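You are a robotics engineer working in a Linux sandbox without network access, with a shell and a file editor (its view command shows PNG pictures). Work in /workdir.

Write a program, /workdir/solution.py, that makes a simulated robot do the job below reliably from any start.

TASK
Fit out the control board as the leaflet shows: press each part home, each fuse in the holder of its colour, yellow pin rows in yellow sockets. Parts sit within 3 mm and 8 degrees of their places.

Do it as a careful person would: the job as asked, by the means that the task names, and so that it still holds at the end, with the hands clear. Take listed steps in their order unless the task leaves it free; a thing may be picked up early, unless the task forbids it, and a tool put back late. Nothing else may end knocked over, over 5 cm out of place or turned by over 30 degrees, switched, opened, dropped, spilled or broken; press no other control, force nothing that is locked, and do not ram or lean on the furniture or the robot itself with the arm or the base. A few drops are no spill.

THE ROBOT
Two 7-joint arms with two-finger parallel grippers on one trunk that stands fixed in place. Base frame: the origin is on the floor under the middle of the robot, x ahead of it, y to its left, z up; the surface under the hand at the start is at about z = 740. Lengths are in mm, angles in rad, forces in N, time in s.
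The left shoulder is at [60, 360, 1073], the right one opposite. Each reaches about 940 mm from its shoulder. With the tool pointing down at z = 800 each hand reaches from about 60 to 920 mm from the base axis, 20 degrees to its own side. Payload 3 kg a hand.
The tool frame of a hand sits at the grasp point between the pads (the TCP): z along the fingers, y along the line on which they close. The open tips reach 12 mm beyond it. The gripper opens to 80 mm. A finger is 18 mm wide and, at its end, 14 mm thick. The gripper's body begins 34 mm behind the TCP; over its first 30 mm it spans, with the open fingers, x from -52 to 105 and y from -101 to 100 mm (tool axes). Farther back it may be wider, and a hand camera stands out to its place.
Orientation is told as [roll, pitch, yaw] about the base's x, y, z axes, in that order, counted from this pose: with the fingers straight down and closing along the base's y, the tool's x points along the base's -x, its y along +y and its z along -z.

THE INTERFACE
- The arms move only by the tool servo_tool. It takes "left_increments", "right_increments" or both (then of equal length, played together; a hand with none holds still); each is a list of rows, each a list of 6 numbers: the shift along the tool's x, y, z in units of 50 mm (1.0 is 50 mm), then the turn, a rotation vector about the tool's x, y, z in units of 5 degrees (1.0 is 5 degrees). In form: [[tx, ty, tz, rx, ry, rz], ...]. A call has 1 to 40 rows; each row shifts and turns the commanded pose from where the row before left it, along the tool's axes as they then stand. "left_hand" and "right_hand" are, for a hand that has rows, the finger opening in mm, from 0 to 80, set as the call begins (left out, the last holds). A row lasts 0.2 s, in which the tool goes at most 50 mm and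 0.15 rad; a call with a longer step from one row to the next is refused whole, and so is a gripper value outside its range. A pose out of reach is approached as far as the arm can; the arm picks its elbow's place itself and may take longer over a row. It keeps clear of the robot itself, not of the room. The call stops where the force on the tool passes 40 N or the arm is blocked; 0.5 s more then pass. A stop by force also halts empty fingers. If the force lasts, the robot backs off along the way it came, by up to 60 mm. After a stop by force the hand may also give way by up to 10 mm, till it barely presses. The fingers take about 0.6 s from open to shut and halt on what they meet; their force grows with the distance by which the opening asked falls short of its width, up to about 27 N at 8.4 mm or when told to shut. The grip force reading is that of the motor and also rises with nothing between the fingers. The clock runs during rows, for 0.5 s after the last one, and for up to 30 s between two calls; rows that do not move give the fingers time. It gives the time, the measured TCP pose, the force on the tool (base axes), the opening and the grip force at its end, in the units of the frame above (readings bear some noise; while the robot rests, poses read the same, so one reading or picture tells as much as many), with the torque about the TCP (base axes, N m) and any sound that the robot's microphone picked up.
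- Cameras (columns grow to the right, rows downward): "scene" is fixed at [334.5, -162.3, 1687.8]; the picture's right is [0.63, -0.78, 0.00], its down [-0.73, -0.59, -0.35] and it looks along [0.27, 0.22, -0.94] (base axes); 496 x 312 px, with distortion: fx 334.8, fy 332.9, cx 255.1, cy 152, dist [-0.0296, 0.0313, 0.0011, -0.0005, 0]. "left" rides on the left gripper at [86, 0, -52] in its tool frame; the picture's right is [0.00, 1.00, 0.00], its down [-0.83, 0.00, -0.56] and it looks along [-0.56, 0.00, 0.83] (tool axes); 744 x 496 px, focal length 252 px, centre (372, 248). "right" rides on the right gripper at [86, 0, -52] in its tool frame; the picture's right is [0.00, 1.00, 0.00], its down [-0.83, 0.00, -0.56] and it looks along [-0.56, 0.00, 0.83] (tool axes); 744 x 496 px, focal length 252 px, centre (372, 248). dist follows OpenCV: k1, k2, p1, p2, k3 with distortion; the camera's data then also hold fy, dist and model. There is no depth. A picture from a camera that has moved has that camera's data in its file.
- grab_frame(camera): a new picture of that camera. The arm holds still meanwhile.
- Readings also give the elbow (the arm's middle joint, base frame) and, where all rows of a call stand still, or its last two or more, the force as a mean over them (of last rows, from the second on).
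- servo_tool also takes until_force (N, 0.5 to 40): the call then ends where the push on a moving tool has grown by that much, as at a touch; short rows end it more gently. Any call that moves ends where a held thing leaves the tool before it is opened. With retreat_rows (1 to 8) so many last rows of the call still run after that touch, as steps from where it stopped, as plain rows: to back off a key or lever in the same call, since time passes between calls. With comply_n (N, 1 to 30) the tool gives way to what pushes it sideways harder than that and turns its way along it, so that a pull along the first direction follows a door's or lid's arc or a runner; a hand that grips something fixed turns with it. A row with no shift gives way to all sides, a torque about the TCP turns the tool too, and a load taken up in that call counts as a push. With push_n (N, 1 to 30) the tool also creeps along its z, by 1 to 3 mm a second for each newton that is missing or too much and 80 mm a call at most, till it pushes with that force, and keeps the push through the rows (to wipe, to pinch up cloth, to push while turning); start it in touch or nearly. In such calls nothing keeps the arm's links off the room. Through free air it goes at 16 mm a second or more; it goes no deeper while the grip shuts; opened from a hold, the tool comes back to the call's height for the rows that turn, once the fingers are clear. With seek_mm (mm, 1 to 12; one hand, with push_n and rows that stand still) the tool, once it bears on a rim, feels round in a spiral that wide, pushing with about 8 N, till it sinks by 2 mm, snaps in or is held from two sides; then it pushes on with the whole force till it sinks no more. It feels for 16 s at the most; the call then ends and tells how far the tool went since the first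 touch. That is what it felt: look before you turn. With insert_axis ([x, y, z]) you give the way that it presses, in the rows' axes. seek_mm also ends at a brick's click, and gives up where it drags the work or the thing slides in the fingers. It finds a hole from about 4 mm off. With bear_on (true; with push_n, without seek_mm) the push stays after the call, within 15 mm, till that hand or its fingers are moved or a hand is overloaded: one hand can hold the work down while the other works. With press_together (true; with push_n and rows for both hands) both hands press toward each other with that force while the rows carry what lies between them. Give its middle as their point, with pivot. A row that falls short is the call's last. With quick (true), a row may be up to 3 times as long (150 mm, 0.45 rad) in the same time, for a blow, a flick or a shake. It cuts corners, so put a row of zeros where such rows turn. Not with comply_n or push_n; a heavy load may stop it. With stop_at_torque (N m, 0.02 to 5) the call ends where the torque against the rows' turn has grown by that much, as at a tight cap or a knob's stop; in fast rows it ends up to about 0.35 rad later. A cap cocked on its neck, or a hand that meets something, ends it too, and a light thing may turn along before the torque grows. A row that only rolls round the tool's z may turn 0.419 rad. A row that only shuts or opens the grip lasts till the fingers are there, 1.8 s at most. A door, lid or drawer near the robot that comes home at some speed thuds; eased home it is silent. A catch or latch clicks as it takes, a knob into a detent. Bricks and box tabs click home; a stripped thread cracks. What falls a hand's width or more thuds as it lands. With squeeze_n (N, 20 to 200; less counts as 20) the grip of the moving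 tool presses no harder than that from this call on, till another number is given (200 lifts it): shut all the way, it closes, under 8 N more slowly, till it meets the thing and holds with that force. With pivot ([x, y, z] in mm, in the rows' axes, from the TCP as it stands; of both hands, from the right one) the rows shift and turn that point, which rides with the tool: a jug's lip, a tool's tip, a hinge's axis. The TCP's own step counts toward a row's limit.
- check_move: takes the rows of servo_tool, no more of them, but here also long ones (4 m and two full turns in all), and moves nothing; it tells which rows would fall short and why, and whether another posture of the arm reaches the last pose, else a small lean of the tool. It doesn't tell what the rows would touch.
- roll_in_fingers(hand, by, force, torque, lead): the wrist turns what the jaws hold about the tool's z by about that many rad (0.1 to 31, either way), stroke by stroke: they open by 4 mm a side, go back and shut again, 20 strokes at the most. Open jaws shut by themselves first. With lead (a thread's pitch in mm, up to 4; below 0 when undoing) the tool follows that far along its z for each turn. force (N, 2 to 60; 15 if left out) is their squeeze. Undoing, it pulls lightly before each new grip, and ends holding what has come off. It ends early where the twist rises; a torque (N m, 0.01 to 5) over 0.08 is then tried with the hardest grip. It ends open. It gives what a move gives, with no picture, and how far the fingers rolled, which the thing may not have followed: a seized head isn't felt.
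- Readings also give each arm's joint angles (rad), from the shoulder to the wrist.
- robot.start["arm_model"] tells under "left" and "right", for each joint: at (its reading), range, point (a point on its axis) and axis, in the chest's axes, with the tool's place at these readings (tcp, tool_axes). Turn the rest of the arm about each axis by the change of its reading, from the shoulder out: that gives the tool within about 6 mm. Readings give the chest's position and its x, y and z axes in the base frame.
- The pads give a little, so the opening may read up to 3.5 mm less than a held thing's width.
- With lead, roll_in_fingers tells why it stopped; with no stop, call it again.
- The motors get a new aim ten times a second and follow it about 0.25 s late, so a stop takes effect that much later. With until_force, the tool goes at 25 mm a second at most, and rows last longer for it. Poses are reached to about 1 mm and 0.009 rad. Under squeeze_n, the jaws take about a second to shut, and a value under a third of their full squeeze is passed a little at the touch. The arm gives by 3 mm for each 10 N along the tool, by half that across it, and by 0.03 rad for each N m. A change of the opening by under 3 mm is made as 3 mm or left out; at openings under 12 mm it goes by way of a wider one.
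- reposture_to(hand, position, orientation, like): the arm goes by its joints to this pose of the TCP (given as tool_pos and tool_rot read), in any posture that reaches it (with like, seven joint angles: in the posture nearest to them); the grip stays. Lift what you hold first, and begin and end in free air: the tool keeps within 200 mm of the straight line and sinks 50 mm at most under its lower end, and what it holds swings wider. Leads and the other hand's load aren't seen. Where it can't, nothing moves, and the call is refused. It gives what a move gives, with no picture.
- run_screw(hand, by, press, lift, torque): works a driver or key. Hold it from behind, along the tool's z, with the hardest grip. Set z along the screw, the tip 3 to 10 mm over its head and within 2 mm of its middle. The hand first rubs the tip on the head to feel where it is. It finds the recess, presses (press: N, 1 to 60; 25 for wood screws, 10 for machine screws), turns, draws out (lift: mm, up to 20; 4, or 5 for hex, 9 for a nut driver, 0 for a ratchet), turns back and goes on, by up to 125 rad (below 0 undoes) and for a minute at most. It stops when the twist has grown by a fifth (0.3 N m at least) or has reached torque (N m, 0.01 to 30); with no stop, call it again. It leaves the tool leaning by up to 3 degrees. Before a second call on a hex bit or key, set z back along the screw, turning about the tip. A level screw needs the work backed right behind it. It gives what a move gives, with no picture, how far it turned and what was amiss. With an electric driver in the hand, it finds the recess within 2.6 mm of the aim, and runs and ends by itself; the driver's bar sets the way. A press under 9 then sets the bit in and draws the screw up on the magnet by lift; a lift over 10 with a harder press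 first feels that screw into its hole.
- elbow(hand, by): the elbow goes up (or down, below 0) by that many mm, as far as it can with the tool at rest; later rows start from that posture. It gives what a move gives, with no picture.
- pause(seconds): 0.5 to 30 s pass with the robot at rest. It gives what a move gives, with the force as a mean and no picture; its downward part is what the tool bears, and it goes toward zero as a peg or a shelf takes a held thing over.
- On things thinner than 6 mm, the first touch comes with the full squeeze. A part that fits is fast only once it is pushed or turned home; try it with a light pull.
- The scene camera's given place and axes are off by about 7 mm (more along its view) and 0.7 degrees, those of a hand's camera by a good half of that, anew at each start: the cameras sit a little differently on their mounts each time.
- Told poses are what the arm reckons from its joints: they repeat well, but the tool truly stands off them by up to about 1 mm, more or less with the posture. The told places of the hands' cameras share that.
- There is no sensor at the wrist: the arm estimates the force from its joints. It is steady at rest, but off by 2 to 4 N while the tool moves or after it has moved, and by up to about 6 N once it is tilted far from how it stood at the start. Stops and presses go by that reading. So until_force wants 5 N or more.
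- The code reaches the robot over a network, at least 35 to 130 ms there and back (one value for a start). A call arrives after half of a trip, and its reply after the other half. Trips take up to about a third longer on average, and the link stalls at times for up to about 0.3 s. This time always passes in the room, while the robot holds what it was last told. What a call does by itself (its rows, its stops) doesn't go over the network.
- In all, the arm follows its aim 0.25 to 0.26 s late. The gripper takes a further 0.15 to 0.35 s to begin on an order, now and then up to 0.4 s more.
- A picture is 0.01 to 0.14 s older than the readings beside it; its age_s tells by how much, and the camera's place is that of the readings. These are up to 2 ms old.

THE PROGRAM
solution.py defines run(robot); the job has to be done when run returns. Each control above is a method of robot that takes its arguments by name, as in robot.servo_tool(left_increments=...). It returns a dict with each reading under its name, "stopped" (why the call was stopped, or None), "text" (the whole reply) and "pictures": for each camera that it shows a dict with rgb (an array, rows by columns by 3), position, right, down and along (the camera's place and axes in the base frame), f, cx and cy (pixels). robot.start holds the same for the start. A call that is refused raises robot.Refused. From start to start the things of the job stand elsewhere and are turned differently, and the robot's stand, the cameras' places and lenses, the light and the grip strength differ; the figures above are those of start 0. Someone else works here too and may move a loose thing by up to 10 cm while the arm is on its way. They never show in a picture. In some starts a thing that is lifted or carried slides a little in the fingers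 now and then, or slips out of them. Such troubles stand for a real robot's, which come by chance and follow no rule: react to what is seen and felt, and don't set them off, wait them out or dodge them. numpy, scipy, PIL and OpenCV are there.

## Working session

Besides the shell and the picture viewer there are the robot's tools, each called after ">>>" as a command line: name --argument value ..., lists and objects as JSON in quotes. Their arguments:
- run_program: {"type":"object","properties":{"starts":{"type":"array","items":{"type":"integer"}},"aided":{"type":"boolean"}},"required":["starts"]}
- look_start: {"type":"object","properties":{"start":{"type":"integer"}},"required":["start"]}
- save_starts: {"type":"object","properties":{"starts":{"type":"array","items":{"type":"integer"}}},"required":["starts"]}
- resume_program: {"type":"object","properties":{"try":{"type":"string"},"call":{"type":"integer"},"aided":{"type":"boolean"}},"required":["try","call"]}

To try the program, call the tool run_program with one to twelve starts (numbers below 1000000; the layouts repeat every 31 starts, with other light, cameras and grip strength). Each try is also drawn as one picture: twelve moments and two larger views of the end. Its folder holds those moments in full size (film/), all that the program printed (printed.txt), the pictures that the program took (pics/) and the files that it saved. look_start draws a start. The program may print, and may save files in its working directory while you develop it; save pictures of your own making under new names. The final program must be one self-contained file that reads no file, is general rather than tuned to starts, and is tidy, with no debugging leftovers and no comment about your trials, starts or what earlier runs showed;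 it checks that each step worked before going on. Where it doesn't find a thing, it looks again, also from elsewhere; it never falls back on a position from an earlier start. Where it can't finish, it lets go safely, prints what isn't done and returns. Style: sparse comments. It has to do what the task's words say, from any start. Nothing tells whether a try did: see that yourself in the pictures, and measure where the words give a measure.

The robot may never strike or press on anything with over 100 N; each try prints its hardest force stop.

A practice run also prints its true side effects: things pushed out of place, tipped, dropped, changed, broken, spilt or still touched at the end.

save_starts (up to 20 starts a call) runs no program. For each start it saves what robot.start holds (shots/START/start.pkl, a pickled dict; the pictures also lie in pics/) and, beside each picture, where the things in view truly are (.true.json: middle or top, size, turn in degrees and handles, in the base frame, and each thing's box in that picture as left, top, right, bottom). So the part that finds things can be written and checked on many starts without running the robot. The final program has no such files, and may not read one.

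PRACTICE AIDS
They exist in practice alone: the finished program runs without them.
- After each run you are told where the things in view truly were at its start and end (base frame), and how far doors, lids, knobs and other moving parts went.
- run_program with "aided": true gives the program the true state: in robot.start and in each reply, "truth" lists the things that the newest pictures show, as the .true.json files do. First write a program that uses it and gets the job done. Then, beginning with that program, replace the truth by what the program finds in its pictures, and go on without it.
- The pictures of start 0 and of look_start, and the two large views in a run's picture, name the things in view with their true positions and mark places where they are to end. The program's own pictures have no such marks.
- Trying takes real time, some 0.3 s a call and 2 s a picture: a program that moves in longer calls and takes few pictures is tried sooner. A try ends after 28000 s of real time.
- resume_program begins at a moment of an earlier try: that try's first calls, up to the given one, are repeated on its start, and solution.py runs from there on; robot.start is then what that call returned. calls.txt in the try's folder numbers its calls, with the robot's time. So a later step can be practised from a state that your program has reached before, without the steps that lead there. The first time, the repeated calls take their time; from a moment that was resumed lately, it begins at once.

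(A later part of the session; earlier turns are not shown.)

>>> run_program --starts '[0,3,4,6,11,17,5,7,10,12,13,14]' --aided true

```text
start 0: the program crashed; ended at 98 s after 68 calls; force stops 0; side effects: none; picture: runs/039_start0/film.png
truly, at the start (base frame, mm): stepper driver middle [733.0, 238.0, 750.0], turned 35.0 degrees; stepper driver middle [711.0, -18.0, 761.0], turned -130.0 degrees; stepper driver middle [741.0, 278.0, 747.0], turned 27.0 degrees; stepper driver middle [700.0, 106.0, 761.0], turned -142.0 degrees; radio module middle [683.0, 392.0, 747.0], turned -38.0 degrees; display module middle [646.0, 199.0, 762.0], turned 84.0 degrees; red blade fuse middle [724.0, -58.0, 742.0], turned 121.0 degrees; blue blade fuse middle [541.0, -142.0, 756.0], turned 109.0 degrees; heater relay middle [574.0, -187.0, 762.0], turned 134.0 degrees; terminal plug middle [658.0, -234.0, 746.0], turned 108.0 degrees; terminal plug middle [496.0, 189.0, 760.0], turned -176.0 degrees; terminal plug middle [510.0, -238.0, 746.0], turned 33.0 degrees; teal t-shirt middle [592.0, -433.0, 784.0], its own corners (two of the hem, then the upper outer ends) [[601.0, -527.0, 743.0], [573.0, -423.0, 742.0], [721.0, -514.0, 752.0], [533.0, -502.0, 741.0]], the middle of its top edge [625.0, -323.0, 745.0], 12% lying open; control board middle [605.0, 60.0, 765.0], turned -90.0 degrees; control kit board middle [605.0, 60.0, 753.0], turned -90.0 degrees
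truly, at the end (base frame, mm): stepper driver middle [733.0, 238.0, 750.0], turned 35.0 degrees; stepper driver middle [711.0, -18.0, 761.0], turned -130.0 degrees; stepper driver middle [741.0, 278.0, 747.0], turned 27.0 degrees; stepper driver middle [700.0, 106.0, 761.0], turned -142.0 degrees; radio module middle [683.0, 392.0, 747.0], turned -38.0 degrees; display module middle [646.0, 199.0, 762.0], turned 84.0 degrees; red blade fuse middle [724.0, -58.0, 742.0], turned 121.0 degrees; blue blade fuse middle [541.0, -142.0, 756.0], turned 109.0 degrees; heater relay middle [574.0, -187.0, 762.0], turned 134.0 degrees; terminal plug middle [658.0, -234.0, 746.0], turned 108.0 degrees; terminal plug middle [496.0, 189.0, 760.0], turned -176.0 degrees; control board middle [605.0, 60.0, 765.0], turned -90.0 degrees; control kit board middle [605.0, 60.0, 753.0], turned -90.0 degrees; controller leaflet middle [891.0, 83.0, 873.0], turned -90.0 degrees
Traceback (most recent call last):
  File "solution.py", line 2639, in run
    R=TRACE['R']=Recorder(robot);b=Job(R);b.prepare();checkpoint(b,f'ck{R.n}');b.survey();checkpoint(b,f'ck{R.n}');note('surveyed',R.n,len(b.loose))
                                          ~~~~~~~~~^^
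  File "solution.py", line 1259, in prepare
    boards.append(self.calibrate(hand))
                  ~~~~~~~~~~~~~~^^^^^^
  File "solution.py", line 1250, in calibrate
    raise Trouble(f"the {hand.name} camera does not make out the board")
<run_path>.Trouble: the right camera does not make out the board

start 3: the program ran to its end; ended at 1995 s after 1143 calls; force stops 0; side effects: none; picture: runs/039_start3/film.png
truly, at the start (base frame, mm): stepper driver middle [713.0, 263.0, 761.0], turned -44.0 degrees; stepper driver middle [838.0, 33.0, 750.0], turned -2.0 degrees; stepper driver middle [855.0, 273.0, 747.0], turned 59.0 degrees; stepper driver middle [727.0, 223.0, 761.0], turned -174.0 degrees; radio module middle [775.0, 259.0, 763.0], turned 173.0 degrees; display module middle [805.0, 16.0, 761.0], turned 80.0 degrees; red blade fuse middle [833.0, -144.0, 742.0], turned -170.0 degrees; blue blade fuse middle [651.0, -192.0, 756.0], turned 5.0 degrees; heater relay middle [598.0, 72.0, 762.0], turned -149.0 degrees; terminal plug middle [765.0, -227.0, 760.0], turned 135.0 degrees; terminal plug middle [743.0, -283.0, 746.0], turned 159.0 degrees; terminal plug middle [597.0, -110.0, 760.0], turned 154.0 degrees; control board middle [705.0, 10.0, 765.0], turned -90.0 degrees; control kit board middle [705.0, 10.0, 753.0], turned -90.0 degrees; teal t-shirt middle [692.0, -483.0, 784.0], its own corners (two of the hem, then the upper outer ends) [[700.0, -577.0, 743.0], [673.0, -473.0, 742.0], [821.0, -564.0, 752.0], [633.0, -552.0, 741.0]], the middle of its top edge [725.0, -373.0, 745.0], 12% lying open
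truly, at the end (base frame, mm): stepper driver middle [735.0, 69.0, 779.0], turned -91.0 degrees; stepper driver middle [734.0, -18.0, 779.0], turned -90.0 degrees; stepper driver middle [734.0, 11.0, 779.0], turned -91.0 degrees; stepper driver middle [735.0, 40.0, 779.0], turned -90.0 degrees; radio module middle [732.0, -51.0, 775.0], turned -91.0 degrees; display module middle [680.0, -44.0, 776.0], turned -91.0 degrees; red blade fuse middle [700.0, 31.0, 779.0], turned 89.0 degrees; blue blade fuse middle [699.0, -2.0, 779.0], turned 89.0 degrees; heater relay middle [700.0, 68.0, 785.0], turned -90.0 degrees; terminal plug middle [665.0, 43.0, 778.0], turned -92.0 degrees; terminal plug middle [664.0, 14.0, 778.0], turned -92.0 degrees; terminal plug middle [665.0, 72.0, 778.0], turned -92.0 degrees; teal t-shirt middle [692.0, -483.0, 784.0], its own corners (two of the hem, then the upper outer ends) [[700.0, -577.0, 743.0], [673.0, -473.0, 742.0], [821.0, -564.0, 752.0], [633.0, -552.0, 741.0]], the middle of its top edge [725.0, -373.0, 745.0], 12% lying open
undone []

start 4: the program ran to its end; ended at 2523 s after 1582 calls; force stops 1, the hardest at 40 N; side effects: none; picture: runs/039_start4/film.png
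truly, at the start (base frame, mm): stepper driver middle [788.0, 169.0, 761.0], turned -67.0 degrees; stepper driver middle [787.0, -39.0, 761.0], turned -155.0 degrees; stepper driver middle [871.0, 258.0, 747.0], turned 60.0 degrees; stepper driver middle [739.0, 178.0, 761.0], turned 145.0 degrees; radio module middle [862.0, 14.0, 747.0], turned 103.0 degrees; display module middle [810.0, 95.0, 761.0], turned -94.0 degrees; red blade fuse middle [838.0, -163.0, 742.0], turned -14.0 degrees; blue blade fuse middle [652.0, -193.0, 756.0], turned -13.0 degrees; heater relay middle [609.0, -301.0, 762.0], turned 107.0 degrees; terminal plug middle [811.0, -232.0, 760.0], turned 108.0 degrees; terminal plug middle [706.0, -295.0, 760.0], turned 162.0 degrees; terminal plug middle [622.0, -225.0, 760.0], turned 93.0 degrees; control board middle [705.0, -40.0, 765.0], turned -90.0 degrees; control kit board middle [705.0, -40.0, 753.0], turned -90.0 degrees; teal t-shirt middle [692.0, -533.0, 784.0], its own corners (two of the hem, then the upper outer ends) [[700.0, -627.0, 743.0], [673.0, -523.0, 742.0], [821.0, -614.0, 752.0], [633.0, -602.0, 741.0]], the middle of its top edge [725.0, -423.0, 745.0], 12% lying open
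truly, at the end (base frame, mm): stepper driver middle [737.0, -66.0, 785.0], turned -88.0 degrees; stepper driver middle [736.0, -37.0, 784.0], turned -88.0 degrees; stepper driver middle [736.0, -8.0, 782.0], turned -88.0 degrees; stepper driver middle [735.0, 21.0, 781.0], turned -88.0 degrees; radio module middle [736.0, -99.0, 783.0], turned -89.0 degrees; display module middle [684.0, -95.0, 783.0], turned -88.0 degrees; red blade fuse middle [701.0, -19.0, 782.0], turned 92.0 degrees; blue blade fuse middle [702.0, -52.0, 784.0], turned -88.0 degrees; heater relay middle [700.0, 18.0, 786.0], turned -88.0 degrees; terminal plug middle [666.0, -37.0, 782.0], turned -87.0 degrees; terminal plug middle [665.0, -8.0, 781.0], turned -87.0 degrees; terminal plug middle [665.0, 21.0, 779.0], turned -88.0 degrees; teal t-shirt middle [692.0, -533.0, 784.0], its own corners (two of the hem, then the upper outer ends) [[700.0, -627.0, 743.0], [673.0, -523.0, 742.0], [821.0, -614.0, 752.0], [633.0, -602.0, 741.0]], the middle of its top edge [725.0, -423.0, 745.0], 12% lying open
undone []

start 6: the program ran to its end; ended at 1861 s after 1164 calls; force stops 2, the hardest at 40 N; side effects: none; picture: runs/039_start6/film.png
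truly, at the start (base frame, mm): stepper driver middle [756.0, 136.0, 761.0], turned -31.0 degrees; stepper driver middle [675.0, 197.0, 747.0], turned 147.0 degrees; stepper driver middle [808.0, 60.0, 747.0], turned -75.0 degrees; stepper driver middle [752.0, 226.0, 747.0], turned 160.0 degrees; radio module middle [813.0, -99.0, 747.0], turned 42.0 degrees; display module middle [762.0, -144.0, 754.0], turned -166.0 degrees; red blade fuse middle [786.0, -195.0, 742.0], turned 113.0 degrees; blue blade fuse middle [567.0, -173.0, 756.0], turned 114.0 degrees; heater relay middle [551.0, -62.0, 762.0], turned -109.0 degrees; terminal plug middle [572.0, 71.0, 760.0], turned -132.0 degrees; terminal plug middle [678.0, -398.0, 746.0], turned 7.0 degrees; terminal plug middle [722.0, -373.0, 746.0], turned 53.0 degrees; control board middle [655.0, -90.0, 765.0], turned -90.0 degrees; control kit board middle [655.0, -90.0, 753.0], turned -90.0 degrees; controller leaflet middle [939.0, -71.0, 873.0], turned -89.0 degrees; teal t-shirt middle [642.0, -583.0, 784.0], its own corners (two of the hem, then the upper outer ends) [[651.0, -677.0, 743.0], [623.0, -573.0, 742.0], [771.0, -664.0, 752.0], [583.0, -652.0, 741.0]], the middle of its top edge [675.0, -473.0, 745.0], 12% lying open
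truly, at the end (base frame, mm): stepper driver middle [686.0, -29.0, 779.0], turned -90.0 degrees; stepper driver middle [686.0, -116.0, 779.0], turned -90.0 degrees; stepper driver middle [686.0, -87.0, 779.0], turned -90.0 degrees; stepper driver middle [686.0, -58.0, 779.0], turned -90.0 degrees; radio module middle [684.0, -149.0, 775.0], turned -90.0 degrees; display module middle [632.0, -143.0, 776.0], turned -90.0 degrees; red blade fuse middle [651.0, -68.0, 779.0], turned 90.0 degrees; blue blade fuse middle [651.0, -101.0, 779.0], turned -90.0 degrees; heater relay middle [651.0, -31.0, 785.0], turned -89.0 degrees; terminal plug middle [616.0, -27.0, 778.0], turned -90.0 degrees; terminal plug middle [616.0, -56.0, 778.0], turned -91.0 degrees; terminal plug middle [616.0, -85.0, 778.0], turned -92.0 degrees; teal t-shirt middle [642.0, -583.0, 784.0], its own corners (two of the hem, then the upper outer ends) [[651.0, -677.0, 743.0], [623.0, -573.0, 742.0], [771.0, -664.0, 752.0], [583.0, -652.0, 741.0]], the middle of its top edge [675.0, -473.0, 745.0], 12% lying open; control board middle [654.0, -89.0, 765.0], turned -90.0 degrees; control kit board middle [654.0, -90.0, 753.0], turned -90.0 degrees
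undone []

start 11: the program did not end by itself; ended at 362 s after 195 calls; force stops 0; side effects: none; picture: runs/039_start11/film.png
truly, at the start (base frame, mm): stepper driver middle [697.0, 216.0, 761.0], turned 57.0 degrees; stepper driver middle [765.0, 135.0, 747.0], turned 14.0 degrees; stepper driver middle [747.0, 78.0, 747.0], turned -52.0 degrees; stepper driver middle [761.0, 13.0, 747.0], turned -43.0 degrees; radio module middle [642.0, 119.0, 761.0], turned 88.0 degrees; display module middle [623.0, 186.0, 762.0], turned 46.0 degrees; red blade fuse middle [595.0, -169.0, 756.0], turned 153.0 degrees; blue blade fuse middle [607.0, -306.0, 756.0], turned 92.0 degrees; heater relay middle [481.0, -150.0, 756.0], turned -81.0 degrees; terminal plug middle [521.0, 164.0, 760.0], turned -88.0 degrees; terminal plug middle [486.0, -333.0, 746.0], turned 93.0 degrees; terminal plug middle [713.0, -261.0, 760.0], turned 149.0 degrees; control board middle [605.0, -40.0, 765.0], turned -90.0 degrees; control kit board middle [605.0, -40.0, 753.0], turned -90.0 degrees; controller leaflet middle [873.0, 10.0, 873.0], turned -90.0 degrees; teal t-shirt middle [592.0, -533.0, 784.0], its own corners (two of the hem, then the upper outer ends) [[600.0, -627.0, 743.0], [573.0, -523.0, 742.0], [721.0, -614.0, 752.0], [533.0, -602.0, 741.0]], the middle of its top edge [625.0, -423.0, 745.0], 12% lying open
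truly, at the end (base frame, mm): stepper driver middle [697.0, 216.0, 761.0], turned 57.0 degrees; stepper driver middle [765.0, 135.0, 747.0], turned 14.0 degrees; stepper driver middle [747.0, 78.0, 747.0], turned -52.0 degrees; stepper driver middle [761.0, 13.0, 747.0], turned -43.0 degrees; radio module middle [642.0, 119.0, 761.0], turned 88.0 degrees; display module middle [623.0, 186.0, 762.0], turned 46.0 degrees; red blade fuse middle [595.0, -169.0, 756.0], turned 153.0 degrees; blue blade fuse middle [607.0, -306.0, 756.0], turned 92.0 degrees; heater relay middle [481.0, -150.0, 756.0], turned -81.0 degrees; terminal plug middle [521.0, 164.0, 760.0], turned -88.0 degrees; terminal plug middle [713.0, -261.0, 760.0], turned 149.0 degrees; control board middle [605.0, -40.0, 765.0], turned -90.0 degrees; control kit board middle [605.0, -40.0, 753.0], turned -90.0 degrees; controller leaflet middle [873.0, 10.0, 873.0], turned -90.0 degrees; teal t-shirt middle [592.0, -533.0, 784.0], its own corners (two of the hem, then the upper outer ends) [[600.0, -627.0, 743.0], [573.0, -523.0, 742.0], [721.0, -614.0, 752.0], [533.0, -602.0, 741.0]], the middle of its top edge [625.0, -423.0, 745.0], 12% lying open

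start 17: the program ran to its end; ended at 1777 s after 1068 calls; force stops 0; side effects: none; picture: runs/039_start17/film.png
truly, at the start (base frame, mm): stepper driver middle [849.0, 189.0, 747.0], turned 43.0 degrees; stepper driver middle [809.0, 160.0, 761.0], turned -163.0 degrees; stepper driver middle [728.0, 242.0, 751.0], turned 93.0 degrees; stepper driver middle [722.0, -175.0, 761.0], turned -168.0 degrees; radio module middle [859.0, -200.0, 747.0], turned -153.0 degrees; display module middle [805.0, -89.0, 761.0], turned 88.0 degrees; red blade fuse middle [790.0, -26.0, 756.0], turned -93.0 degrees; blue blade fuse middle [791.0, -266.0, 756.0], turned 65.0 degrees; heater relay middle [617.0, -264.0, 762.0], turned -72.0 degrees; terminal plug middle [727.0, -349.0, 746.0], turned 108.0 degrees; terminal plug middle [640.0, 105.0, 760.0], turned -10.0 degrees; terminal plug middle [556.0, -357.0, 748.0], turned -15.0 degrees; teal t-shirt middle [692.0, -533.0, 784.0], its own corners (two of the hem, then the upper outer ends) [[701.0, -627.0, 743.0], [673.0, -523.0, 742.0], [821.0, -614.0, 752.0], [633.0, -602.0, 741.0]], the middle of its top edge [725.0, -423.0, 745.0], 12% lying open; control board middle [705.0, -40.0, 765.0], turned -90.0 degrees; control kit board middle [705.0, -40.0, 753.0], turned -90.0 degrees
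truly, at the end (base frame, mm): stepper driver middle [735.0, -68.0, 779.0], turned -89.0 degrees; stepper driver middle [735.0, -10.0, 779.0], turned -90.0 degrees; stepper driver middle [735.0, 19.0, 779.0], turned -90.0 degrees; stepper driver middle [735.0, -39.0, 779.0], turned -90.0 degrees; radio module middle [732.0, -101.0, 776.0], turned -90.0 degrees; display module middle [681.0, -95.0, 776.0], turned -90.0 degrees; red blade fuse middle [700.0, -20.0, 779.0], turned -90.0 degrees; blue blade fuse middle [700.0, -53.0, 779.0], turned -90.0 degrees; heater relay middle [700.0, 17.0, 785.0], turned -91.0 degrees; terminal plug middle [665.0, -37.0, 778.0], turned -92.0 degrees; terminal plug middle [665.0, 21.0, 778.0], turned -90.0 degrees; terminal plug middle [665.0, -8.0, 778.0], turned -92.0 degrees; teal t-shirt middle [692.0, -533.0, 784.0], its own corners (two of the hem, then the upper outer ends) [[701.0, -627.0, 743.0], [673.0, -523.0, 742.0], [821.0, -614.0, 752.0], [633.0, -602.0, 741.0]], the middle of its top edge [725.0, -423.0, 745.0], 12% lying open
undone []

start 5: the program ran to its end; ended at 1587 s after 967 calls; force stops 2, the hardest at 40 N; side effects: none; picture: runs/039_start5/film.png
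truly, at the start (base frame, mm): stepper driver middle [654.0, 275.0, 761.0], turned -51.0 degrees; stepper driver middle [785.0, -67.0, 751.0], turned -3.0 degrees; stepper driver middle [786.0, 215.0, 751.0], turned 8.0 degrees; stepper driver middle [792.0, 244.0, 747.0], turned -75.0 degrees; radio module middle [786.0, 100.0, 747.0], turned -72.0 degrees; display module middle [660.0, -106.0, 761.0], turned -175.0 degrees; red blade fuse middle [806.0, 13.0, 742.0], turned -108.0 degrees; blue blade fuse middle [549.0, -202.0, 756.0], turned -21.0 degrees; heater relay middle [626.0, -201.0, 762.0], turned 44.0 degrees; terminal plug middle [615.0, -164.0, 760.0], turned -147.0 degrees; terminal plug middle [548.0, 130.0, 760.0], turned -41.0 degrees; terminal plug middle [723.0, -155.0, 760.0], turned 14.0 degrees; control board middle [655.0, 10.0, 765.0], turned -90.0 degrees; control kit board middle [655.0, 10.0, 753.0], turned -90.0 degrees; teal t-shirt middle [642.0, -483.0, 784.0], its own corners (two of the hem, then the upper outer ends) [[650.0, -577.0, 743.0], [623.0, -473.0, 742.0], [771.0, -564.0, 752.0], [583.0, -552.0, 741.0]], the middle of its top edge [675.0, -373.0, 745.0], 12% lying open
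truly, at the end (base frame, mm): stepper driver middle [686.0, -17.0, 779.0], turned -90.0 degrees; stepper driver middle [686.0, 70.0, 779.0], turned -90.0 degrees; stepper driver middle [686.0, 12.0, 779.0], turned -90.0 degrees; stepper driver middle [686.0, 41.0, 779.0], turned -90.0 degrees; radio module middle [684.0, -50.0, 775.0], turned -90.0 degrees; display module middle [632.0, -44.0, 776.0], turned -90.0 degrees; red blade fuse middle [651.0, 31.0, 779.0], turned 90.0 degrees; blue blade fuse middle [651.0, -2.0, 779.0], turned 90.0 degrees; heater relay middle [651.0, 68.0, 785.0], turned -89.0 degrees; terminal plug middle [616.0, 14.0, 778.0], turned -92.0 degrees; terminal plug middle [616.0, 72.0, 778.0], turned -91.0 degrees; terminal plug middle [616.0, 43.0, 778.0], turned -92.0 degrees; teal t-shirt middle [642.0, -483.0, 784.0], its own corners (two of the hem, then the upper outer ends) [[650.0, -577.0, 743.0], [623.0, -473.0, 742.0], [771.0, -564.0, 752.0], [583.0, -552.0, 741.0]], the middle of its top edge [675.0, -373.0, 745.0], 12% lying open
undone []

start 7: the program ran to its end; ended at 2751 s after 1816 calls; force stops 1, the hardest at 40 N; side effects: none; picture: runs/039_start7/film.png
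truly, at the start (base frame, mm): stepper driver middle [866.0, 61.0, 750.0], turned 74.0 degrees; stepper driver middle [789.0, 108.0, 761.0], turned 155.0 degrees; stepper driver middle [790.0, 288.0, 761.0], turned -90.0 degrees; stepper driver middle [750.0, 225.0, 761.0], turned 121.0 degrees; radio module middle [865.0, 298.0, 747.0], turned 92.0 degrees; display module middle [763.0, -70.0, 762.0], turned -135.0 degrees; red blade fuse middle [831.0, 224.0, 742.0], turned 7.0 degrees; blue blade fuse middle [698.0, -218.0, 742.0], turned -2.0 degrees; heater relay middle [762.0, -238.0, 751.0], turned 155.0 degrees; terminal plug middle [726.0, -176.0, 760.0], turned 143.0 degrees; terminal plug middle [615.0, -82.0, 760.0], turned -118.0 degrees; terminal plug middle [575.0, -35.0, 751.0], turned -75.0 degrees; teal t-shirt middle [692.0, -433.0, 784.0], its own corners (two of the hem, then the upper outer ends) [[701.0, -527.0, 743.0], [673.0, -423.0, 742.0], [821.0, -514.0, 752.0], [633.0, -502.0, 741.0]], the middle of its top edge [725.0, -323.0, 745.0], 12% lying open; control board middle [705.0, 60.0, 765.0], turned -90.0 degrees; control kit board middle [705.0, 60.0, 753.0], turned -90.0 degrees
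truly, at the end (base frame, mm): stepper driver middle [730.0, 33.0, 779.0], turned -90.0 degrees; stepper driver middle [730.0, 120.0, 780.0], turned -90.0 degrees; stepper driver middle [730.0, 62.0, 779.0], turned -91.0 degrees; stepper driver middle [730.0, 91.0, 779.0], turned -90.0 degrees; radio module middle [728.0, 0.0, 775.0], turned -90.0 degrees; display module middle [676.0, 6.0, 776.0], turned -91.0 degrees; red blade fuse middle [695.0, 81.0, 779.0], turned 90.0 degrees; blue blade fuse middle [695.0, 48.0, 779.0], turned -90.0 degrees; heater relay middle [696.0, 118.0, 785.0], turned -90.0 degrees; terminal plug middle [660.0, 93.0, 778.0], turned -92.0 degrees; terminal plug middle [660.0, 64.0, 778.0], turned -92.0 degrees; terminal plug middle [661.0, 122.0, 778.0], turned -90.0 degrees; teal t-shirt middle [692.0, -433.0, 784.0], its own corners (two of the hem, then the upper outer ends) [[701.0, -527.0, 743.0], [673.0, -423.0, 742.0], [821.0, -514.0, 752.0], [633.0, -502.0, 741.0]], the middle of its top edge [725.0, -323.0, 745.0], 12% lying open; control board middle [698.0, 60.0, 765.0], turned -90.0 degrees
undone []

start 10: the program ran to its end; ended at 2104 s after 1154 calls; force stops 0; side effects: none; picture: runs/039_start10/film.png
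truly, at the start (base frame, mm): stepper driver middle [757.0, 279.0, 761.0], turned 140.0 degrees; stepper driver middle [664.0, 260.0, 761.0], turned -23.0 degrees; stepper driver middle [667.0, 317.0, 761.0], turned 41.0 degrees; stepper driver middle [753.0, 88.0, 761.0], turned 93.0 degrees; radio module middle [796.0, 184.0, 747.0], turned 74.0 degrees; display module middle [706.0, 365.0, 747.0], turned -84.0 degrees; red blade fuse middle [737.0, -55.0, 756.0], turned 149.0 degrees; blue blade fuse middle [690.0, -165.0, 756.0], turned -179.0 degrees; heater relay middle [490.0, -27.0, 748.0], turned -86.0 degrees; terminal plug middle [529.0, -158.0, 751.0], turned -70.0 degrees; terminal plug middle [596.0, -241.0, 746.0], turned -70.0 degrees; terminal plug middle [599.0, -148.0, 760.0], turned -111.0 degrees; teal t-shirt middle [642.0, -433.0, 784.0], its own corners (two of the hem, then the upper outer ends) [[651.0, -527.0, 743.0], [623.0, -423.0, 742.0], [771.0, -514.0, 752.0], [583.0, -502.0, 741.0]], the middle of its top edge [675.0, -323.0, 745.0], 12% lying open; control board middle [655.0, 60.0, 765.0], turned -90.0 degrees; control kit board middle [655.0, 60.0, 753.0], turned -90.0 degrees
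truly, at the end (base frame, mm): stepper driver middle [686.0, 119.0, 779.0], turned -91.0 degrees; stepper driver middle [685.0, 32.0, 779.0], turned -90.0 degrees; stepper driver middle [685.0, 61.0, 779.0], turned -90.0 degrees; stepper driver middle [686.0, 90.0, 779.0], turned -90.0 degrees; radio module middle [683.0, -1.0, 775.0], turned -90.0 degrees; display module middle [631.0, 6.0, 776.0], turned -90.0 degrees; red blade fuse middle [651.0, 81.0, 779.0], turned -90.0 degrees; blue blade fuse middle [651.0, 47.0, 779.0], turned -90.0 degrees; heater relay middle [651.0, 118.0, 785.0], turned -91.0 degrees; terminal plug middle [616.0, 122.0, 778.0], turned -91.0 degrees; terminal plug middle [616.0, 93.0, 778.0], turned -92.0 degrees; terminal plug middle [615.0, 64.0, 778.0], turned -92.0 degrees; teal t-shirt middle [642.0, -433.0, 784.0], its own corners (two of the hem, then the upper outer ends) [[651.0, -527.0, 743.0], [623.0, -423.0, 742.0], [771.0, -514.0, 752.0], [583.0, -502.0, 741.0]], the middle of its top edge [675.0, -323.0, 745.0], 12% lying open; control board middle [654.0, 60.0, 765.0], turned -90.0 degrees; control kit board middle [654.0, 60.0, 753.0], turned -90.0 degrees
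undone []

start 12: the program ran to its end; ended at 2167 s after 1209 calls; force stops 0; side effects: none; picture: runs/039_start12/film.png
truly, at the start (base frame, mm): stepper driver middle [857.0, 184.0, 747.0], turned -169.0 degrees; stepper driver middle [709.0, 277.0, 761.0], turned -1.0 degrees; stepper driver middle [868.0, 111.0, 747.0], turned 54.0 degrees; stepper driver middle [782.0, 168.0, 761.0], turned -45.0 degrees; radio module middle [802.0, 67.0, 761.0], turned 14.0 degrees; display module middle [824.0, 297.0, 748.0], turned -24.0 degrees; red blade fuse middle [802.0, -136.0, 756.0], turned 33.0 degrees; blue blade fuse middle [628.0, -256.0, 756.0], turned -179.0 degrees; heater relay middle [693.0, -307.0, 748.0], turned 69.0 degrees; terminal plug middle [664.0, 174.0, 760.0], turned -89.0 degrees; terminal plug middle [758.0, -164.0, 760.0], turned 17.0 degrees; terminal plug middle [563.0, 85.0, 748.0], turned 160.0 degrees; control board middle [705.0, 10.0, 765.0], turned -90.0 degrees; control kit board middle [705.0, 10.0, 753.0], turned -90.0 degrees; teal t-shirt middle [692.0, -483.0, 784.0], its own corners (two of the hem, then the upper outer ends) [[701.0, -577.0, 743.0], [673.0, -473.0, 742.0], [821.0, -564.0, 752.0], [633.0, -552.0, 741.0]], the middle of its top edge [725.0, -373.0, 745.0], 12% lying open
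truly, at the end (base frame, mm): stepper driver middle [730.0, 46.0, 779.0], turned -89.0 degrees; stepper driver middle [730.0, 74.0, 779.0], turned -89.0 degrees; stepper driver middle [732.0, -12.0, 779.0], turned -89.0 degrees; stepper driver middle [731.0, 17.0, 779.0], turned -89.0 degrees; radio module middle [731.0, -46.0, 775.0], turned -89.0 degrees; display module middle [679.0, -41.0, 776.0], turned -88.0 degrees; red blade fuse middle [696.0, 35.0, 779.0], turned 91.0 degrees; blue blade fuse middle [697.0, 2.0, 779.0], turned 91.0 degrees; heater relay middle [695.0, 72.0, 785.0], turned -88.0 degrees; terminal plug middle [661.0, 17.0, 778.0], turned -90.0 degrees; terminal plug middle [660.0, 75.0, 778.0], turned -88.0 degrees; terminal plug middle [661.0, 46.0, 778.0], turned -89.0 degrees; teal t-shirt middle [692.0, -483.0, 784.0], its own corners (two of the hem, then the upper outer ends) [[701.0, -577.0, 743.0], [673.0, -473.0, 742.0], [821.0, -564.0, 752.0], [633.0, -552.0, 741.0]], the middle of its top edge [725.0, -373.0, 745.0], 12% lying open
undone []

start 13: the program ran to its end; ended at 4500 s after 2100 calls; force stops 1, the hardest at 40 N; side effects: cb driver1 is still touched; cb fuse blue is still touched; picture: runs/039_start13/film.png
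truly, at the start (base frame, mm): stepper driver middle [735.0, 145.0, 747.0], turned 85.0 degrees; stepper driver middle [758.0, 69.0, 750.0], turned -13.0 degrees; stepper driver middle [627.0, 212.0, 761.0], turned -93.0 degrees; stepper driver middle [756.0, 175.0, 747.0], turned -54.0 degrees; radio module middle [742.0, 226.0, 747.0], turned -2.0 degrees; display module middle [600.0, 95.0, 765.0], turned -90.0 degrees; red blade fuse middle [727.0, 0.0, 742.0], turned 71.0 degrees; blue blade fuse middle [503.0, -188.0, 756.0], turned 73.0 degrees; heater relay middle [594.0, -160.0, 762.0], turned -79.0 degrees; terminal plug middle [509.0, -4.0, 760.0], turned -21.0 degrees; terminal plug middle [693.0, -308.0, 760.0], turned -99.0 degrees; terminal plug middle [576.0, -208.0, 760.0], turned 38.0 degrees; control board middle [605.0, -40.0, 765.0], turned -90.0 degrees; control kit board middle [605.0, -40.0, 753.0], turned -90.0 degrees; controller leaflet middle [900.0, -53.0, 873.0], turned -87.0 degrees; teal t-shirt middle [592.0, -533.0, 784.0], its own corners (two of the hem, then the upper outer ends) [[600.0, -627.0, 743.0], [573.0, -523.0, 742.0], [721.0, -614.0, 752.0], [533.0, -602.0, 741.0]], the middle of its top edge [625.0, -423.0, 745.0], 12% lying open
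truly, at the end (base frame, mm): stepper driver middle [386.0, -81.0, 909.0], turned -63.0 degrees; stepper driver middle [645.0, -41.0, 786.0], turned -93.0 degrees; stepper driver middle [648.0, 17.0, 786.0], turned -93.0 degrees; stepper driver middle [643.0, -70.0, 786.0], turned -93.0 degrees; radio module middle [740.0, 226.0, 747.0], turned -3.0 degrees; display module middle [600.0, 95.0, 765.0], turned -90.0 degrees; red blade fuse middle [466.0, 34.0, 742.0], turned 167.0 degrees; blue blade fuse middle [435.0, -57.0, 856.0], turned 71.0 degrees; terminal plug middle [508.0, -4.0, 760.0], turned -21.0 degrees; control board middle [614.0, -41.0, 770.0], turned -93.0 degrees; control kit board middle [605.0, -40.0, 753.0], turned -90.0 degrees
capped
undone [4, 5, 6, 7, 8, 9, 10, 11]

start 14: the program ran to its end; ended at 1865 s after 1148 calls; force stops 0; side effects: none; picture: runs/039_start14/film.png
truly, at the start (base frame, mm): stepper driver middle [759.0, 49.0, 761.0], turned 79.0 degrees; stepper driver middle [714.0, 368.0, 747.0], turned 92.0 degrees; stepper driver middle [707.0, 259.0, 761.0], turned -22.0 degrees; stepper driver middle [679.0, 192.0, 761.0], turned 18.0 degrees; radio module middle [778.0, 201.0, 747.0], turned -5.0 degrees; display module middle [781.0, 270.0, 747.0], turned -82.0 degrees; red blade fuse middle [745.0, 121.0, 756.0], turned 124.0 degrees; blue blade fuse middle [532.0, -94.0, 749.0], turned 94.0 degrees; heater relay middle [561.0, -49.0, 762.0], turned -123.0 degrees; terminal plug middle [696.0, -102.0, 760.0], turned 85.0 degrees; terminal plug middle [696.0, -223.0, 746.0], turned 2.0 degrees; terminal plug middle [566.0, -140.0, 760.0], turned 89.0 degrees; teal t-shirt middle [642.0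, -433.0, 784.0], its own corners (two of the hem, then the upper outer ends) [[651.0, -527.0, 743.0], [623.0, -423.0, 742.0], [771.0, -514.0, 752.0], [583.0, -502.0, 741.0]], the middle of its top edge [675.0, -323.0, 745.0], 12% lying open; control board middle [655.0, 60.0, 765.0], turned -90.0 degrees; control kit board middle [655.0, 60.0, 753.0], turned -90.0 degrees
truly, at the end (base frame, mm): stepper driver middle [686.0, 62.0, 779.0], turned -90.0 degrees; stepper driver middle [686.0, 91.0, 779.0], turned -90.0 degrees; stepper driver middle [686.0, 120.0, 779.0], turned -90.0 degrees; stepper driver middle [686.0, 33.0, 779.0], turned -90.0 degrees; radio module middle [684.0, 0.0, 775.0], turned -90.0 degrees; display module middle [632.0, 6.0, 776.0], turned -90.0 degrees; red blade fuse middle [651.0, 81.0, 779.0], turned -90.0 degrees; blue blade fuse middle [651.0, 48.0, 779.0], turned 90.0 degrees; heater relay middle [651.0, 118.0, 785.0], turned -89.0 degrees; terminal plug middle [616.0, 93.0, 778.0], turned -92.0 degrees; terminal plug middle [616.0, 64.0, 778.0], turned -91.0 degrees; terminal plug middle [616.0, 122.0, 778.0], turned -91.0 degrees; teal t-shirt middle [642.0, -433.0, 784.0], its own corners (two of the hem, then the upper outer ends) [[651.0, -527.0, 743.0], [623.0, -423.0, 742.0], [771.0, -514.0, 752.0], [583.0, -502.0, 741.0]], the middle of its top edge [675.0, -323.0, 745.0], 12% lying open; control board middle [654.0, 60.0, 765.0], turned -90.0 degrees; control kit board middle [654.0, 60.0, 753.0], turned -90.0 degrees
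undone []
```

```bash
cd /workdir; tail -5 runs/039_start11/trace.txt | cut -c1-200; cat runs/039_start11/printed.txt | tail; ls runs/039_start11 | head -30; tail -22 runs/039_start11/log.txt | cut -c1-160; tail -3 runs/039_start11/calls.txt; free -m; dmesg 2>/dev/null | tail -5; cat /sys/fs/cgroup/memory.max /sys/fs/cgroup/memory.peak /sys/fs/cgroup/memory.events 2>/dev/null
```

```text
155 inspect [636. 122. 760.] radio 1.08 1000.0 | true [-0.6 -0.2 -0.1] 0.0
161 inspect [760. 134. 746.] driver 0.92 1000.0 | true [ 0.5 -0.5  0.4] -1.1
169 inspect [521. 164. 760.] plug 1.63 1000.0 | true [-0.1 -0.1  0.1] 1.9
177 inspect [619. 192. 760.] display 2.04 898.04 | true [ 0.2 -0.4  0.2] -1.5
185 inspect [700. 222. 760.] driver 2.27 1000.0 | true [ 0.2 -0.3 -0.2] -1.1
calls.txt
ck59.pkl
film
film.png
log.txt
p0106_inspect.png
p0116_inspect.png
p0124_inspect.png
p0132_inspect.png
p0141_inspect.png
p0147_inspect.png
p0155_inspect.png
p0161_inspect.png
p0169_inspect.png
p0177_inspect.png
p0185_inspect.png
pics
printed.txt
solution.py
trace.txt
v0106_inspect.pkl
v0116_inspect.pkl
v0124_inspect.pkl
v0132_inspect.pkl
v0141_inspect.pkl
v0147_inspect.pkl
v0155_inspect.pkl
v0161_inspect.pkl
v0169_inspect.pkl
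v0177_inspect.pkl
left_tool_pos: [420.4, 340.1, 969.8]
left_tool_rot: [-0.003, 0.0, -0.003]
left_contact_force: [-0.4, 0.4, 0.8]
left_mean force: [-0.43, 0.23, 0.84]
left_torque: [-0.02, 0.01, 0.03]
left_gripper_width: 79.6
left_grasp_force: 0.1
left_joint angles: [-1.801, 1.292, 1.899, 2.683, -1.155, 1.459, 0.902]
left_elbow: [69.0, 665.9, 1185.0]
right_tool_pos: [585.7, -91.2, 807.3]
right_tool_rot: [-0.009, 0.138, 0.785]
right_contact_force: [-2.3, -0.2, 0.3]
right_mean force: [-2.36, -0.17, 0.37]
right_torque: [0.19, -0.2, 0.03]
right_gripper_width: 80.0
right_grasp_force: 0.1
right_joint angles: [-0.028, 0.67, 0.532, 1.927, -0.525, 0.824, 0.042]
right_elbow: [312.9, -325.0, 1276.2]
chest position: [0.0, -0.0, 1072.9]
chest axes: [[1.0, 0.0, 0.0], [0.0, 1.0, 0.0], [0.0, 0.0, 1.0]]
## 195 grab_frame {'camera': 'right'}
taken
193 360.9 s reposture_to
194 362.0 s pause
195 362.1 s grab_frame
               total        used        free      shared  buff/cache   available
Mem:            3984         370        3201          13         657        3613
Swap:              0           0           0
```

```bash
cd /workdir; for s in 3 4 6 17 5 7 10 12 13 14; do echo "--- start $s"; grep -E 'TROUBLE|!!' runs/039_start$s/trace.txt | cut -c1-130 | head -24; done
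```

```text
--- start 3
344 TROUBLE the driver is not to be had at [854. 273. 748.]
457 TROUBLE the part does not go in
873 TROUBLE the other hand cannot take the part
1090 TROUBLE the other hand cannot take the part
--- start 4
218 TROUBLE the driver is not to be had at [788. 168. 761.]
232 TROUBLE the driver is not to be had at [788. -39. 761.]
256 TROUBLE the other hand cannot take the part
381 TROUBLE the driver is not to be had at [787. 169. 761.]
395 TROUBLE the driver is not to be had at [787. -39. 761.]
495 TROUBLE the driver is not to be had at [789. 168. 761.]
653 !! reposture_to stopped (left hand): the held thing left the tool; the commanded pose is now the measured one []
653 TROUBLE the radio slipped out at [683.  92. 796.]
904 TROUBLE the hands find no place to meet
--- start 6
556 TROUBLE the radio is not to be had at [ 812. -100.  746.]
747 !! reposture_to stopped (right hand): the held thing left the tool; the commanded pose is now the measured one ['heard: thud']
747 TROUBLE the blue fuse slipped out at [524. -29. 877.]
--- start 17
225 !! reposture_to stopped (left hand): the held thing left the tool; the commanded pose is now the measured one []
225 TROUBLE the driver slipped out at [578. 136. 792.]
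367 TROUBLE the driver is not to be had at [ 722. -175.  761.]
406 TROUBLE the other hand cannot take the part
616 TROUBLE the part cannot be pressed
756 TROUBLE the relay is not to be had at [ 617. -264.  762.]
--- start 5
271 TROUBLE the driver is not to be had at [654. 274. 761.]
547 TROUBLE the other hand cannot take the part
--- start 7
267 TROUBLE the part cannot be pressed
342 TROUBLE the driver is not to be had at [790. 288. 762.]
554 !! servo_tool stopped in row 6 (left hand): the force on the tool passed its limit at 40 N (the readings are from after the st
790 TROUBLE the hands find no place to meet
926 TROUBLE the hands find no place to meet
988 !! servo_tool stopped in row 1 (left hand): the held thing left the tool; the commanded pose is now the measured one []
988 TROUBLE the blue fuse slipped out at [564.  13. 818.]
1082 TROUBLE the relay is not to be had at [ 762. -238.  752.]
1473 TROUBLE the part does not go in
1533 TROUBLE the plug is not to be had at [608. -80. 760.]
--- start 10
435 TROUBLE the driver is not to be had at [663. 259. 762.]
499 TROUBLE the driver slipped out at [687.  33. 792.]
--- start 12
337 TROUBLE the driver is not to be had at [783. 168. 761.]
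963 TROUBLE the other hand cannot take the part
--- start 13
519 !! servo_tool None ['heard: pop']
583 TROUBLE the radio is not to be had at [742. 226. 746.]
602 TROUBLE the radio is not to be had at [743. 226. 748.]
1512 TROUBLE the red fuse is not to be had at [727.  -0. 742.]
1574 !! reposture_to stopped (right hand): the held thing left the tool; the commanded pose is now the measured one []
1574 TROUBLE the red fuse slipped out at [472.  82. 816.]
1673 TROUBLE the red fuse is not to be had at [468.  43. 742.]
1691 TROUBLE the red fuse is not to be had at [468.  43. 742.]
1710 TROUBLE the red fuse is not to be had at [468.  43. 741.]
1729 TROUBLE the red fuse is not to be had at [468.  43. 742.]
1747 TROUBLE the red fuse is not to be had at [468.  43. 742.]
1764 TROUBLE the red fuse is not to be had at [468.  43. 742.]
1781 !! servo_tool stopped in row 1 (left hand): the force on the tool passed its limit at 40 N (the readings are from after the s
1782 TROUBLE the red fuse slipped out at [469.  42. 788.]
1854 TROUBLE the red fuse is not to be had at [470.  37. 742.]
1970 TROUBLE the blue fuse is not to be had at [ 503. -189.  756.]
2072 TROUBLE the part does not go in
--- start 14
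420 TROUBLE the driver is not to be had at [679. 192. 761.]
440 !! reposture_to stopped (left hand): the held thing left the tool; the commanded pose is now the measured one []
440 TROUBLE the driver slipped out at [505. 115. 795.]
730 !! reposture_to stopped (left hand): the held thing left the tool; the commanded pose is now the measured one []
730 TROUBLE the relay slipped out at [501.  42. 845.]
814 !! servo_tool stopped in row 2 (left hand): the held thing left the tool; the commanded pose is now the measured one []
814 TROUBLE the display slipped out at [781. 270. 792.]
866 !! reposture_to stopped (right hand): the held thing left the tool; the commanded pose is now the measured one []
866 TROUBLE the display slipped out at [494. -44. 821.]
```

```bash
cd /workdir; cat runs/039_start0/trace.txt | head; grep -n '^##\|REFUSED' runs/039_start0/log.txt | sed -n 30,75p | cut -c1-150; ls runs/039_start0/pics; cat src/55_calibrate.py; cat mont.py
```

```text
446:## 30 pause {'seconds': 0.5}
468:## 31 grab_frame {'camera': 'left'}
470:## 32 reposture_to {'hand': 'left', 'position': [354.62, 113.86, 850.1], 'orientation': [0.54, 0.55, 1.36], 'like': [-0.4, 0.31, 0.84, 2.5, 0.47, 
490:## 33 reposture_to {'hand': 'left', 'position': [420.0, 340.0, 970.0], 'orientation': [0.0, 0.0, 0.0], 'like': [-1.79, 1.31, 1.9, 2.68, -1.17, 1.4
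510:## 34 servo_tool {'right_increments': ([0.0, 0.0, 0.0, 0.0, 0.0, 0.0], 1), 'squeeze_n': 200, 'right_hand': 46.0}
533:## 35 reposture_to {'hand': 'right', 'position': [386.77, -91.48, 859.88], 'orientation': [0.0, 0.51, -0.0], 'like': [0.03, 0.27, 0.55, 2.35, 0.17
553:## 36 pause {'seconds': 0.5}
575:## 37 grab_frame {'camera': 'right'}
577:## 38 servo_tool {'right_increments': ([0.0, 0.0, 0.0, 0.0, 0.0, 0.0], 1), 'squeeze_n': 200, 'right_hand': 14.0}
600:## 39 pause {'seconds': 0.5}
622:## 40 grab_frame {'camera': 'right'}
624:## 41 servo_tool {'right_increments': ([0.0, 0.0, 0.0, 0.0, 0.0, 0.0], 1), 'squeeze_n': 200, 'right_hand': 0.0}
647:## 42 reposture_to {'hand': 'right', 'position': [611.68, 57.18, 868.67], 'orientation': [0.0, 0.21, -0.0], 'like': [0.31, 0.82, 0.41, 1.42, -0.19
667:## 43 pause {'seconds': 0.5}
689:## 44 grab_frame {'camera': 'right'}
691:## 45 reposture_to {'hand': 'right', 'position': [615.32, 70.94, 833.69], 'orientation': [0.0, 0.11, 0.96], 'like': [0.32, 0.88, 0.45, 1.42, -0.44
711:## 46 pause {'seconds': 0.5}
733:## 47 grab_frame {'camera': 'right'}
735:## 48 reposture_to {'hand': 'right', 'position': [618.46, 57.55, 826.62], 'orientation': [0.0, 0.0, -0.0], 'like': [0.38, 0.79, 0.32, 1.58, -0.3, 
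755:## 49 pause {'seconds': 0.5}
777:## 50 grab_frame {'camera': 'right'}
779:## 51 reposture_to {'hand': 'right', 'position': [634.12, 57.55, 824.77], 'orientation': [0.0, 0.3, -0.0], 'like': [0.34, 1.01, 0.38, 1.17, -0.16,
799:## 52 pause {'seconds': 0.5}
821:## 53 grab_frame {'camera': 'right'}
823:## 54 reposture_to {'hand': 'right', 'position': [615.48, 73.85, 833.12], 'orientation': [0.0, 0.14, 1.05], 'like': [0.33, 0.92, 0.48, 1.37, -0.48
843:## 55 pause {'seconds': 0.5}
865:## 56 grab_frame {'camera': 'right'}
867:## 57 reposture_to {'hand': 'right', 'position': [599.26, 81.33, 831.73], 'orientation': [0.0, 0.21, 1.92], 'like': [0.33, 0.88, 0.53, 1.47, -0.7,
887:## 58 pause {'seconds': 0.5}
909:## 59 grab_frame {'camera': 'right'}
911:## 60 reposture_to {'hand': 'right', 'position': [623.7, 68.12, 849.04], 'orientation': [0.0, 0.28, 0.52], 'like': [0.4, 1.0, 0.4, 1.12, -0.3, 1.3
931:## 61 pause {'seconds': 0.5}
953:## 62 grab_frame {'camera': 'right'}
955:## 63 reposture_to {'hand': 'right', 'position': [621.52, 47.56, 849.04], 'orientation': [0.0, 0.28, -0.52], 'like': [0.31, 0.81, 0.33, 1.47, 0.01
975:## 64 pause {'seconds': 0.5}
997:## 65 grab_frame {'camera': 'right'}
999:## 66 reposture_to {'hand': 'right', 'position': [598.19, 57.55, 887.18], 'orientation': [0.0, 0.16, -0.0], 'like': [0.28, 0.74, 0.45, 1.53, -0.23
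1019:## 67 pause {'seconds': 0.5}
1041:## 68 grab_frame {'camera': 'right'}
000_left.json
000_left.png
000_right.json
000_right.png
000_scene.json
000_scene.png
002_left.json
002_left.png
004_right.json
004_right.png
010_left.json
010_left.png
014_left.json
014_left.png
019_left.json
019_left.png
023_left.json
023_left.png
026_left.json
026_left.png
030_left.json
030_left.png
034_left.json
034_left.png
037_left.json
037_left.png
045_right.json
045_right.png
048_right.json
048_right.png
053_right.json
053_right.png
057_right.json
057_right.png
061_right.json
061_right.png
064_right.json
064_right.png
068_right.json
068_right.png
072_right.json
072_right.png
076_right.json
076_right.png
080_right.json
080_right.png
083_right.json
083_right.png


# ---------------------------------------------------------------- the board and the cameras

def board_patches(view, board, marks, step=1):
    patches = []
    for shape, lead in marks:
        pose = board @ lead
        if view.sees(apply(pose, shape.centre)):
            near = [(s, board @ p) for s, p in marks if p is not lead and norm(p[:3, 3] - lead[:3, 3]) < 42]
            patches.append(Patch(view, shape, apply(pose, shape.verts), 6 * step, step, 4 if step == 1 else 2,
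                                 near + view.things, strict=0.05 if step == 1 else 0.5, lead=lead))
    return [patch for patch in patches if not patch.empty]


def finger_patches(view, tool, width, step=1, things=()):
    corners = list(product((0, 19), (-11, 12), (-9, 9)))
    pair = fingers(width)
    return [Patch(view, shape, apply(tool @ lead, corners), 5 * step, step, 4 if step == 1 else 2,
                  [(shape, tool @ pair[1 - k][1]), *things][width > 20:], strict=0.05 if step == 1 else 0.5, lead=lead)
            for k, (shape, lead) in enumerate(pair)]


def whitener(information, degrees, mm):
    """Weights for the error of a pose measured in pictures, which is never below the given floor."""
    spread = 9 * inv(information + stiffness(30, 100)) + inv(stiffness(degrees, mm))
    return np.linalg.cholesky(inv(spread)).T


def find_board(views, around, reach, cell):
    """Matches a coloured plan of the board, at any turn, with views laid flat; gives a pose and its score."""
    plan = np.full((126, 176, 3), 40, np.float32)
    plan[8:118, 8:168] = PAINT["board"]
    for _, prisms, at in SEATS:
        for outline, low, high, paint in prisms:
            if high > low:
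                cv2.fillConvexPoly(plan, np.round(np.add(outline, at[:2]) + (87.5, 62.5)).astype(np.int32), PAINT[paint])
    plan = blurred(chroma(cv2.resize(plan, (176 // cell, 126 // cell), interpolation=cv2.INTER_AREA)), 1)
    steps, best = np.arange(-reach - 90, reach + 90, cell), (-1, None)
    maps = [chroma(blurred(view.image, 1)) for view in views]
    for yaw in range(0, 360, 4):
        plane = shift(*around[:2], TABLE - TABLE_TOP + 3) @ turn(z=yaw)
        score = 0
        for view, colours in zip(views, maps):
            flat = np.nan_to_num(view.sample(lattice(plane, steps, steps), colours))
            flat[::2, ::2] += 0.02
            score = score + cv2.dilate(cv2.matchTemplate(flat, plan, cv2.TM_CCOEFF_NORMED), np.ones((len(views),) * 2))
        _, top, _, (u, v) = cv2.minMaxLoc(score / len(views))
        if top > best[0]:
            best = top, plane @ shift(steps[u] + 88 - cell / 2, steps[v] + 63 - cell / 2, -3)
    return best[::-1]


def fit_board(view, board, marks=MARKS, steps=(3, 2, 1), doubt=(2, 6)):
    """The board's pose as one view shows it, what is known of it, and how well the marks show (0 to 1)."""
    prior = board, stiffness(*doubt)
    for step in steps:
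        patches = board_patches(view, board, marks, step)
        if len(patches) < 4:
            return board, np.zeros((6, 6)), 0.0
        board, _, information = fit(patches, board, prior)
    return board, information, float(np.median([patch.gain(board) for patch in patches]))


def sight_fingers(hand, views, starts):
    """Where the fingers stand in the tool's frame, by views that show them at some openings."""
    def patches(tool, step):
        return [patch for view in views for patch in finger_patches(view, tool, view.width, step)]

    for view in views:
        view.pose, view.blur = hand.mount, hand.blur
    prior = np.eye(4), stiffness(0.001, 6)
    tried = [fit(patches(start, 3), start, prior, rounds=5)[0] for start in starts]
    tool = max(tried, key=lambda tool: sum(patch.gain(tool) for patch in patches(tool, 2)))
    for step in (2, 1):
        tool = fit(patches(tool, step), tool, prior)[0]
    return placed(np.eye(4), tool[:3, 3])


def hand_eye(hand, sightings, board):
    """The camera's mount and the level board that agree with sightings: tool pose, board in the camera, weights."""
    def misfit(x):
        mount, pose = exp(x[:6]) @ hand.mount, board @ exp(x[6:])
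        errors = [weights @ log(inv(tool @ mount @ seen) @ pose) for tool, seen, weights in sightings]
        return np.r_[np.ravel(errors), x[:3] / 0.008, x[3:6] / 1.5, pose[2, :2] / 0.0007]

    x = least_squares(misfit, np.zeros(12), loss="soft_l1").x
    return exp(x[:6]) @ hand.mount, board @ exp(x[6:])


def misfit_at(view, board, blur):
    view.blur = blur
    return sum(patch.compare(board, False)[0] for patch in board_patches(view, board, MARKS))
import sys,pickle,cv2,numpy as np
run=sys.argv[1];idx=[int(a) for a in sys.argv[2].split(',')];cols=int(sys.argv[3]) if len(sys.argv)>3 else 2;sc=float(sys.argv[4]) if len(sys.argv)>4 else 1
L=pickle.load(open(run+'/log.pkl','rb'))
ims=[]
for i in idx:
    im=np.ascontiguousarray(L[i]['rgb'][::-1,::-1,::-1]);im=cv2.resize(im,(int(744*sc),int(496*sc)),interpolation=cv2.INTER_CUBIC)
    cv2.putText(im,f"{i} {L[i]['tag']}",(5,20),0,.6,(0,0,255),2);ims.append(im)
while len(ims)%cols:ims.append(ims[0]*0)
cv2.imwrite('v/a.png',np.vstack([np.hstack(ims[i:i+cols]) for i in range(0,len(ims),cols)]))cat: runs/039_start0/trace.txt: No such file or directory
```

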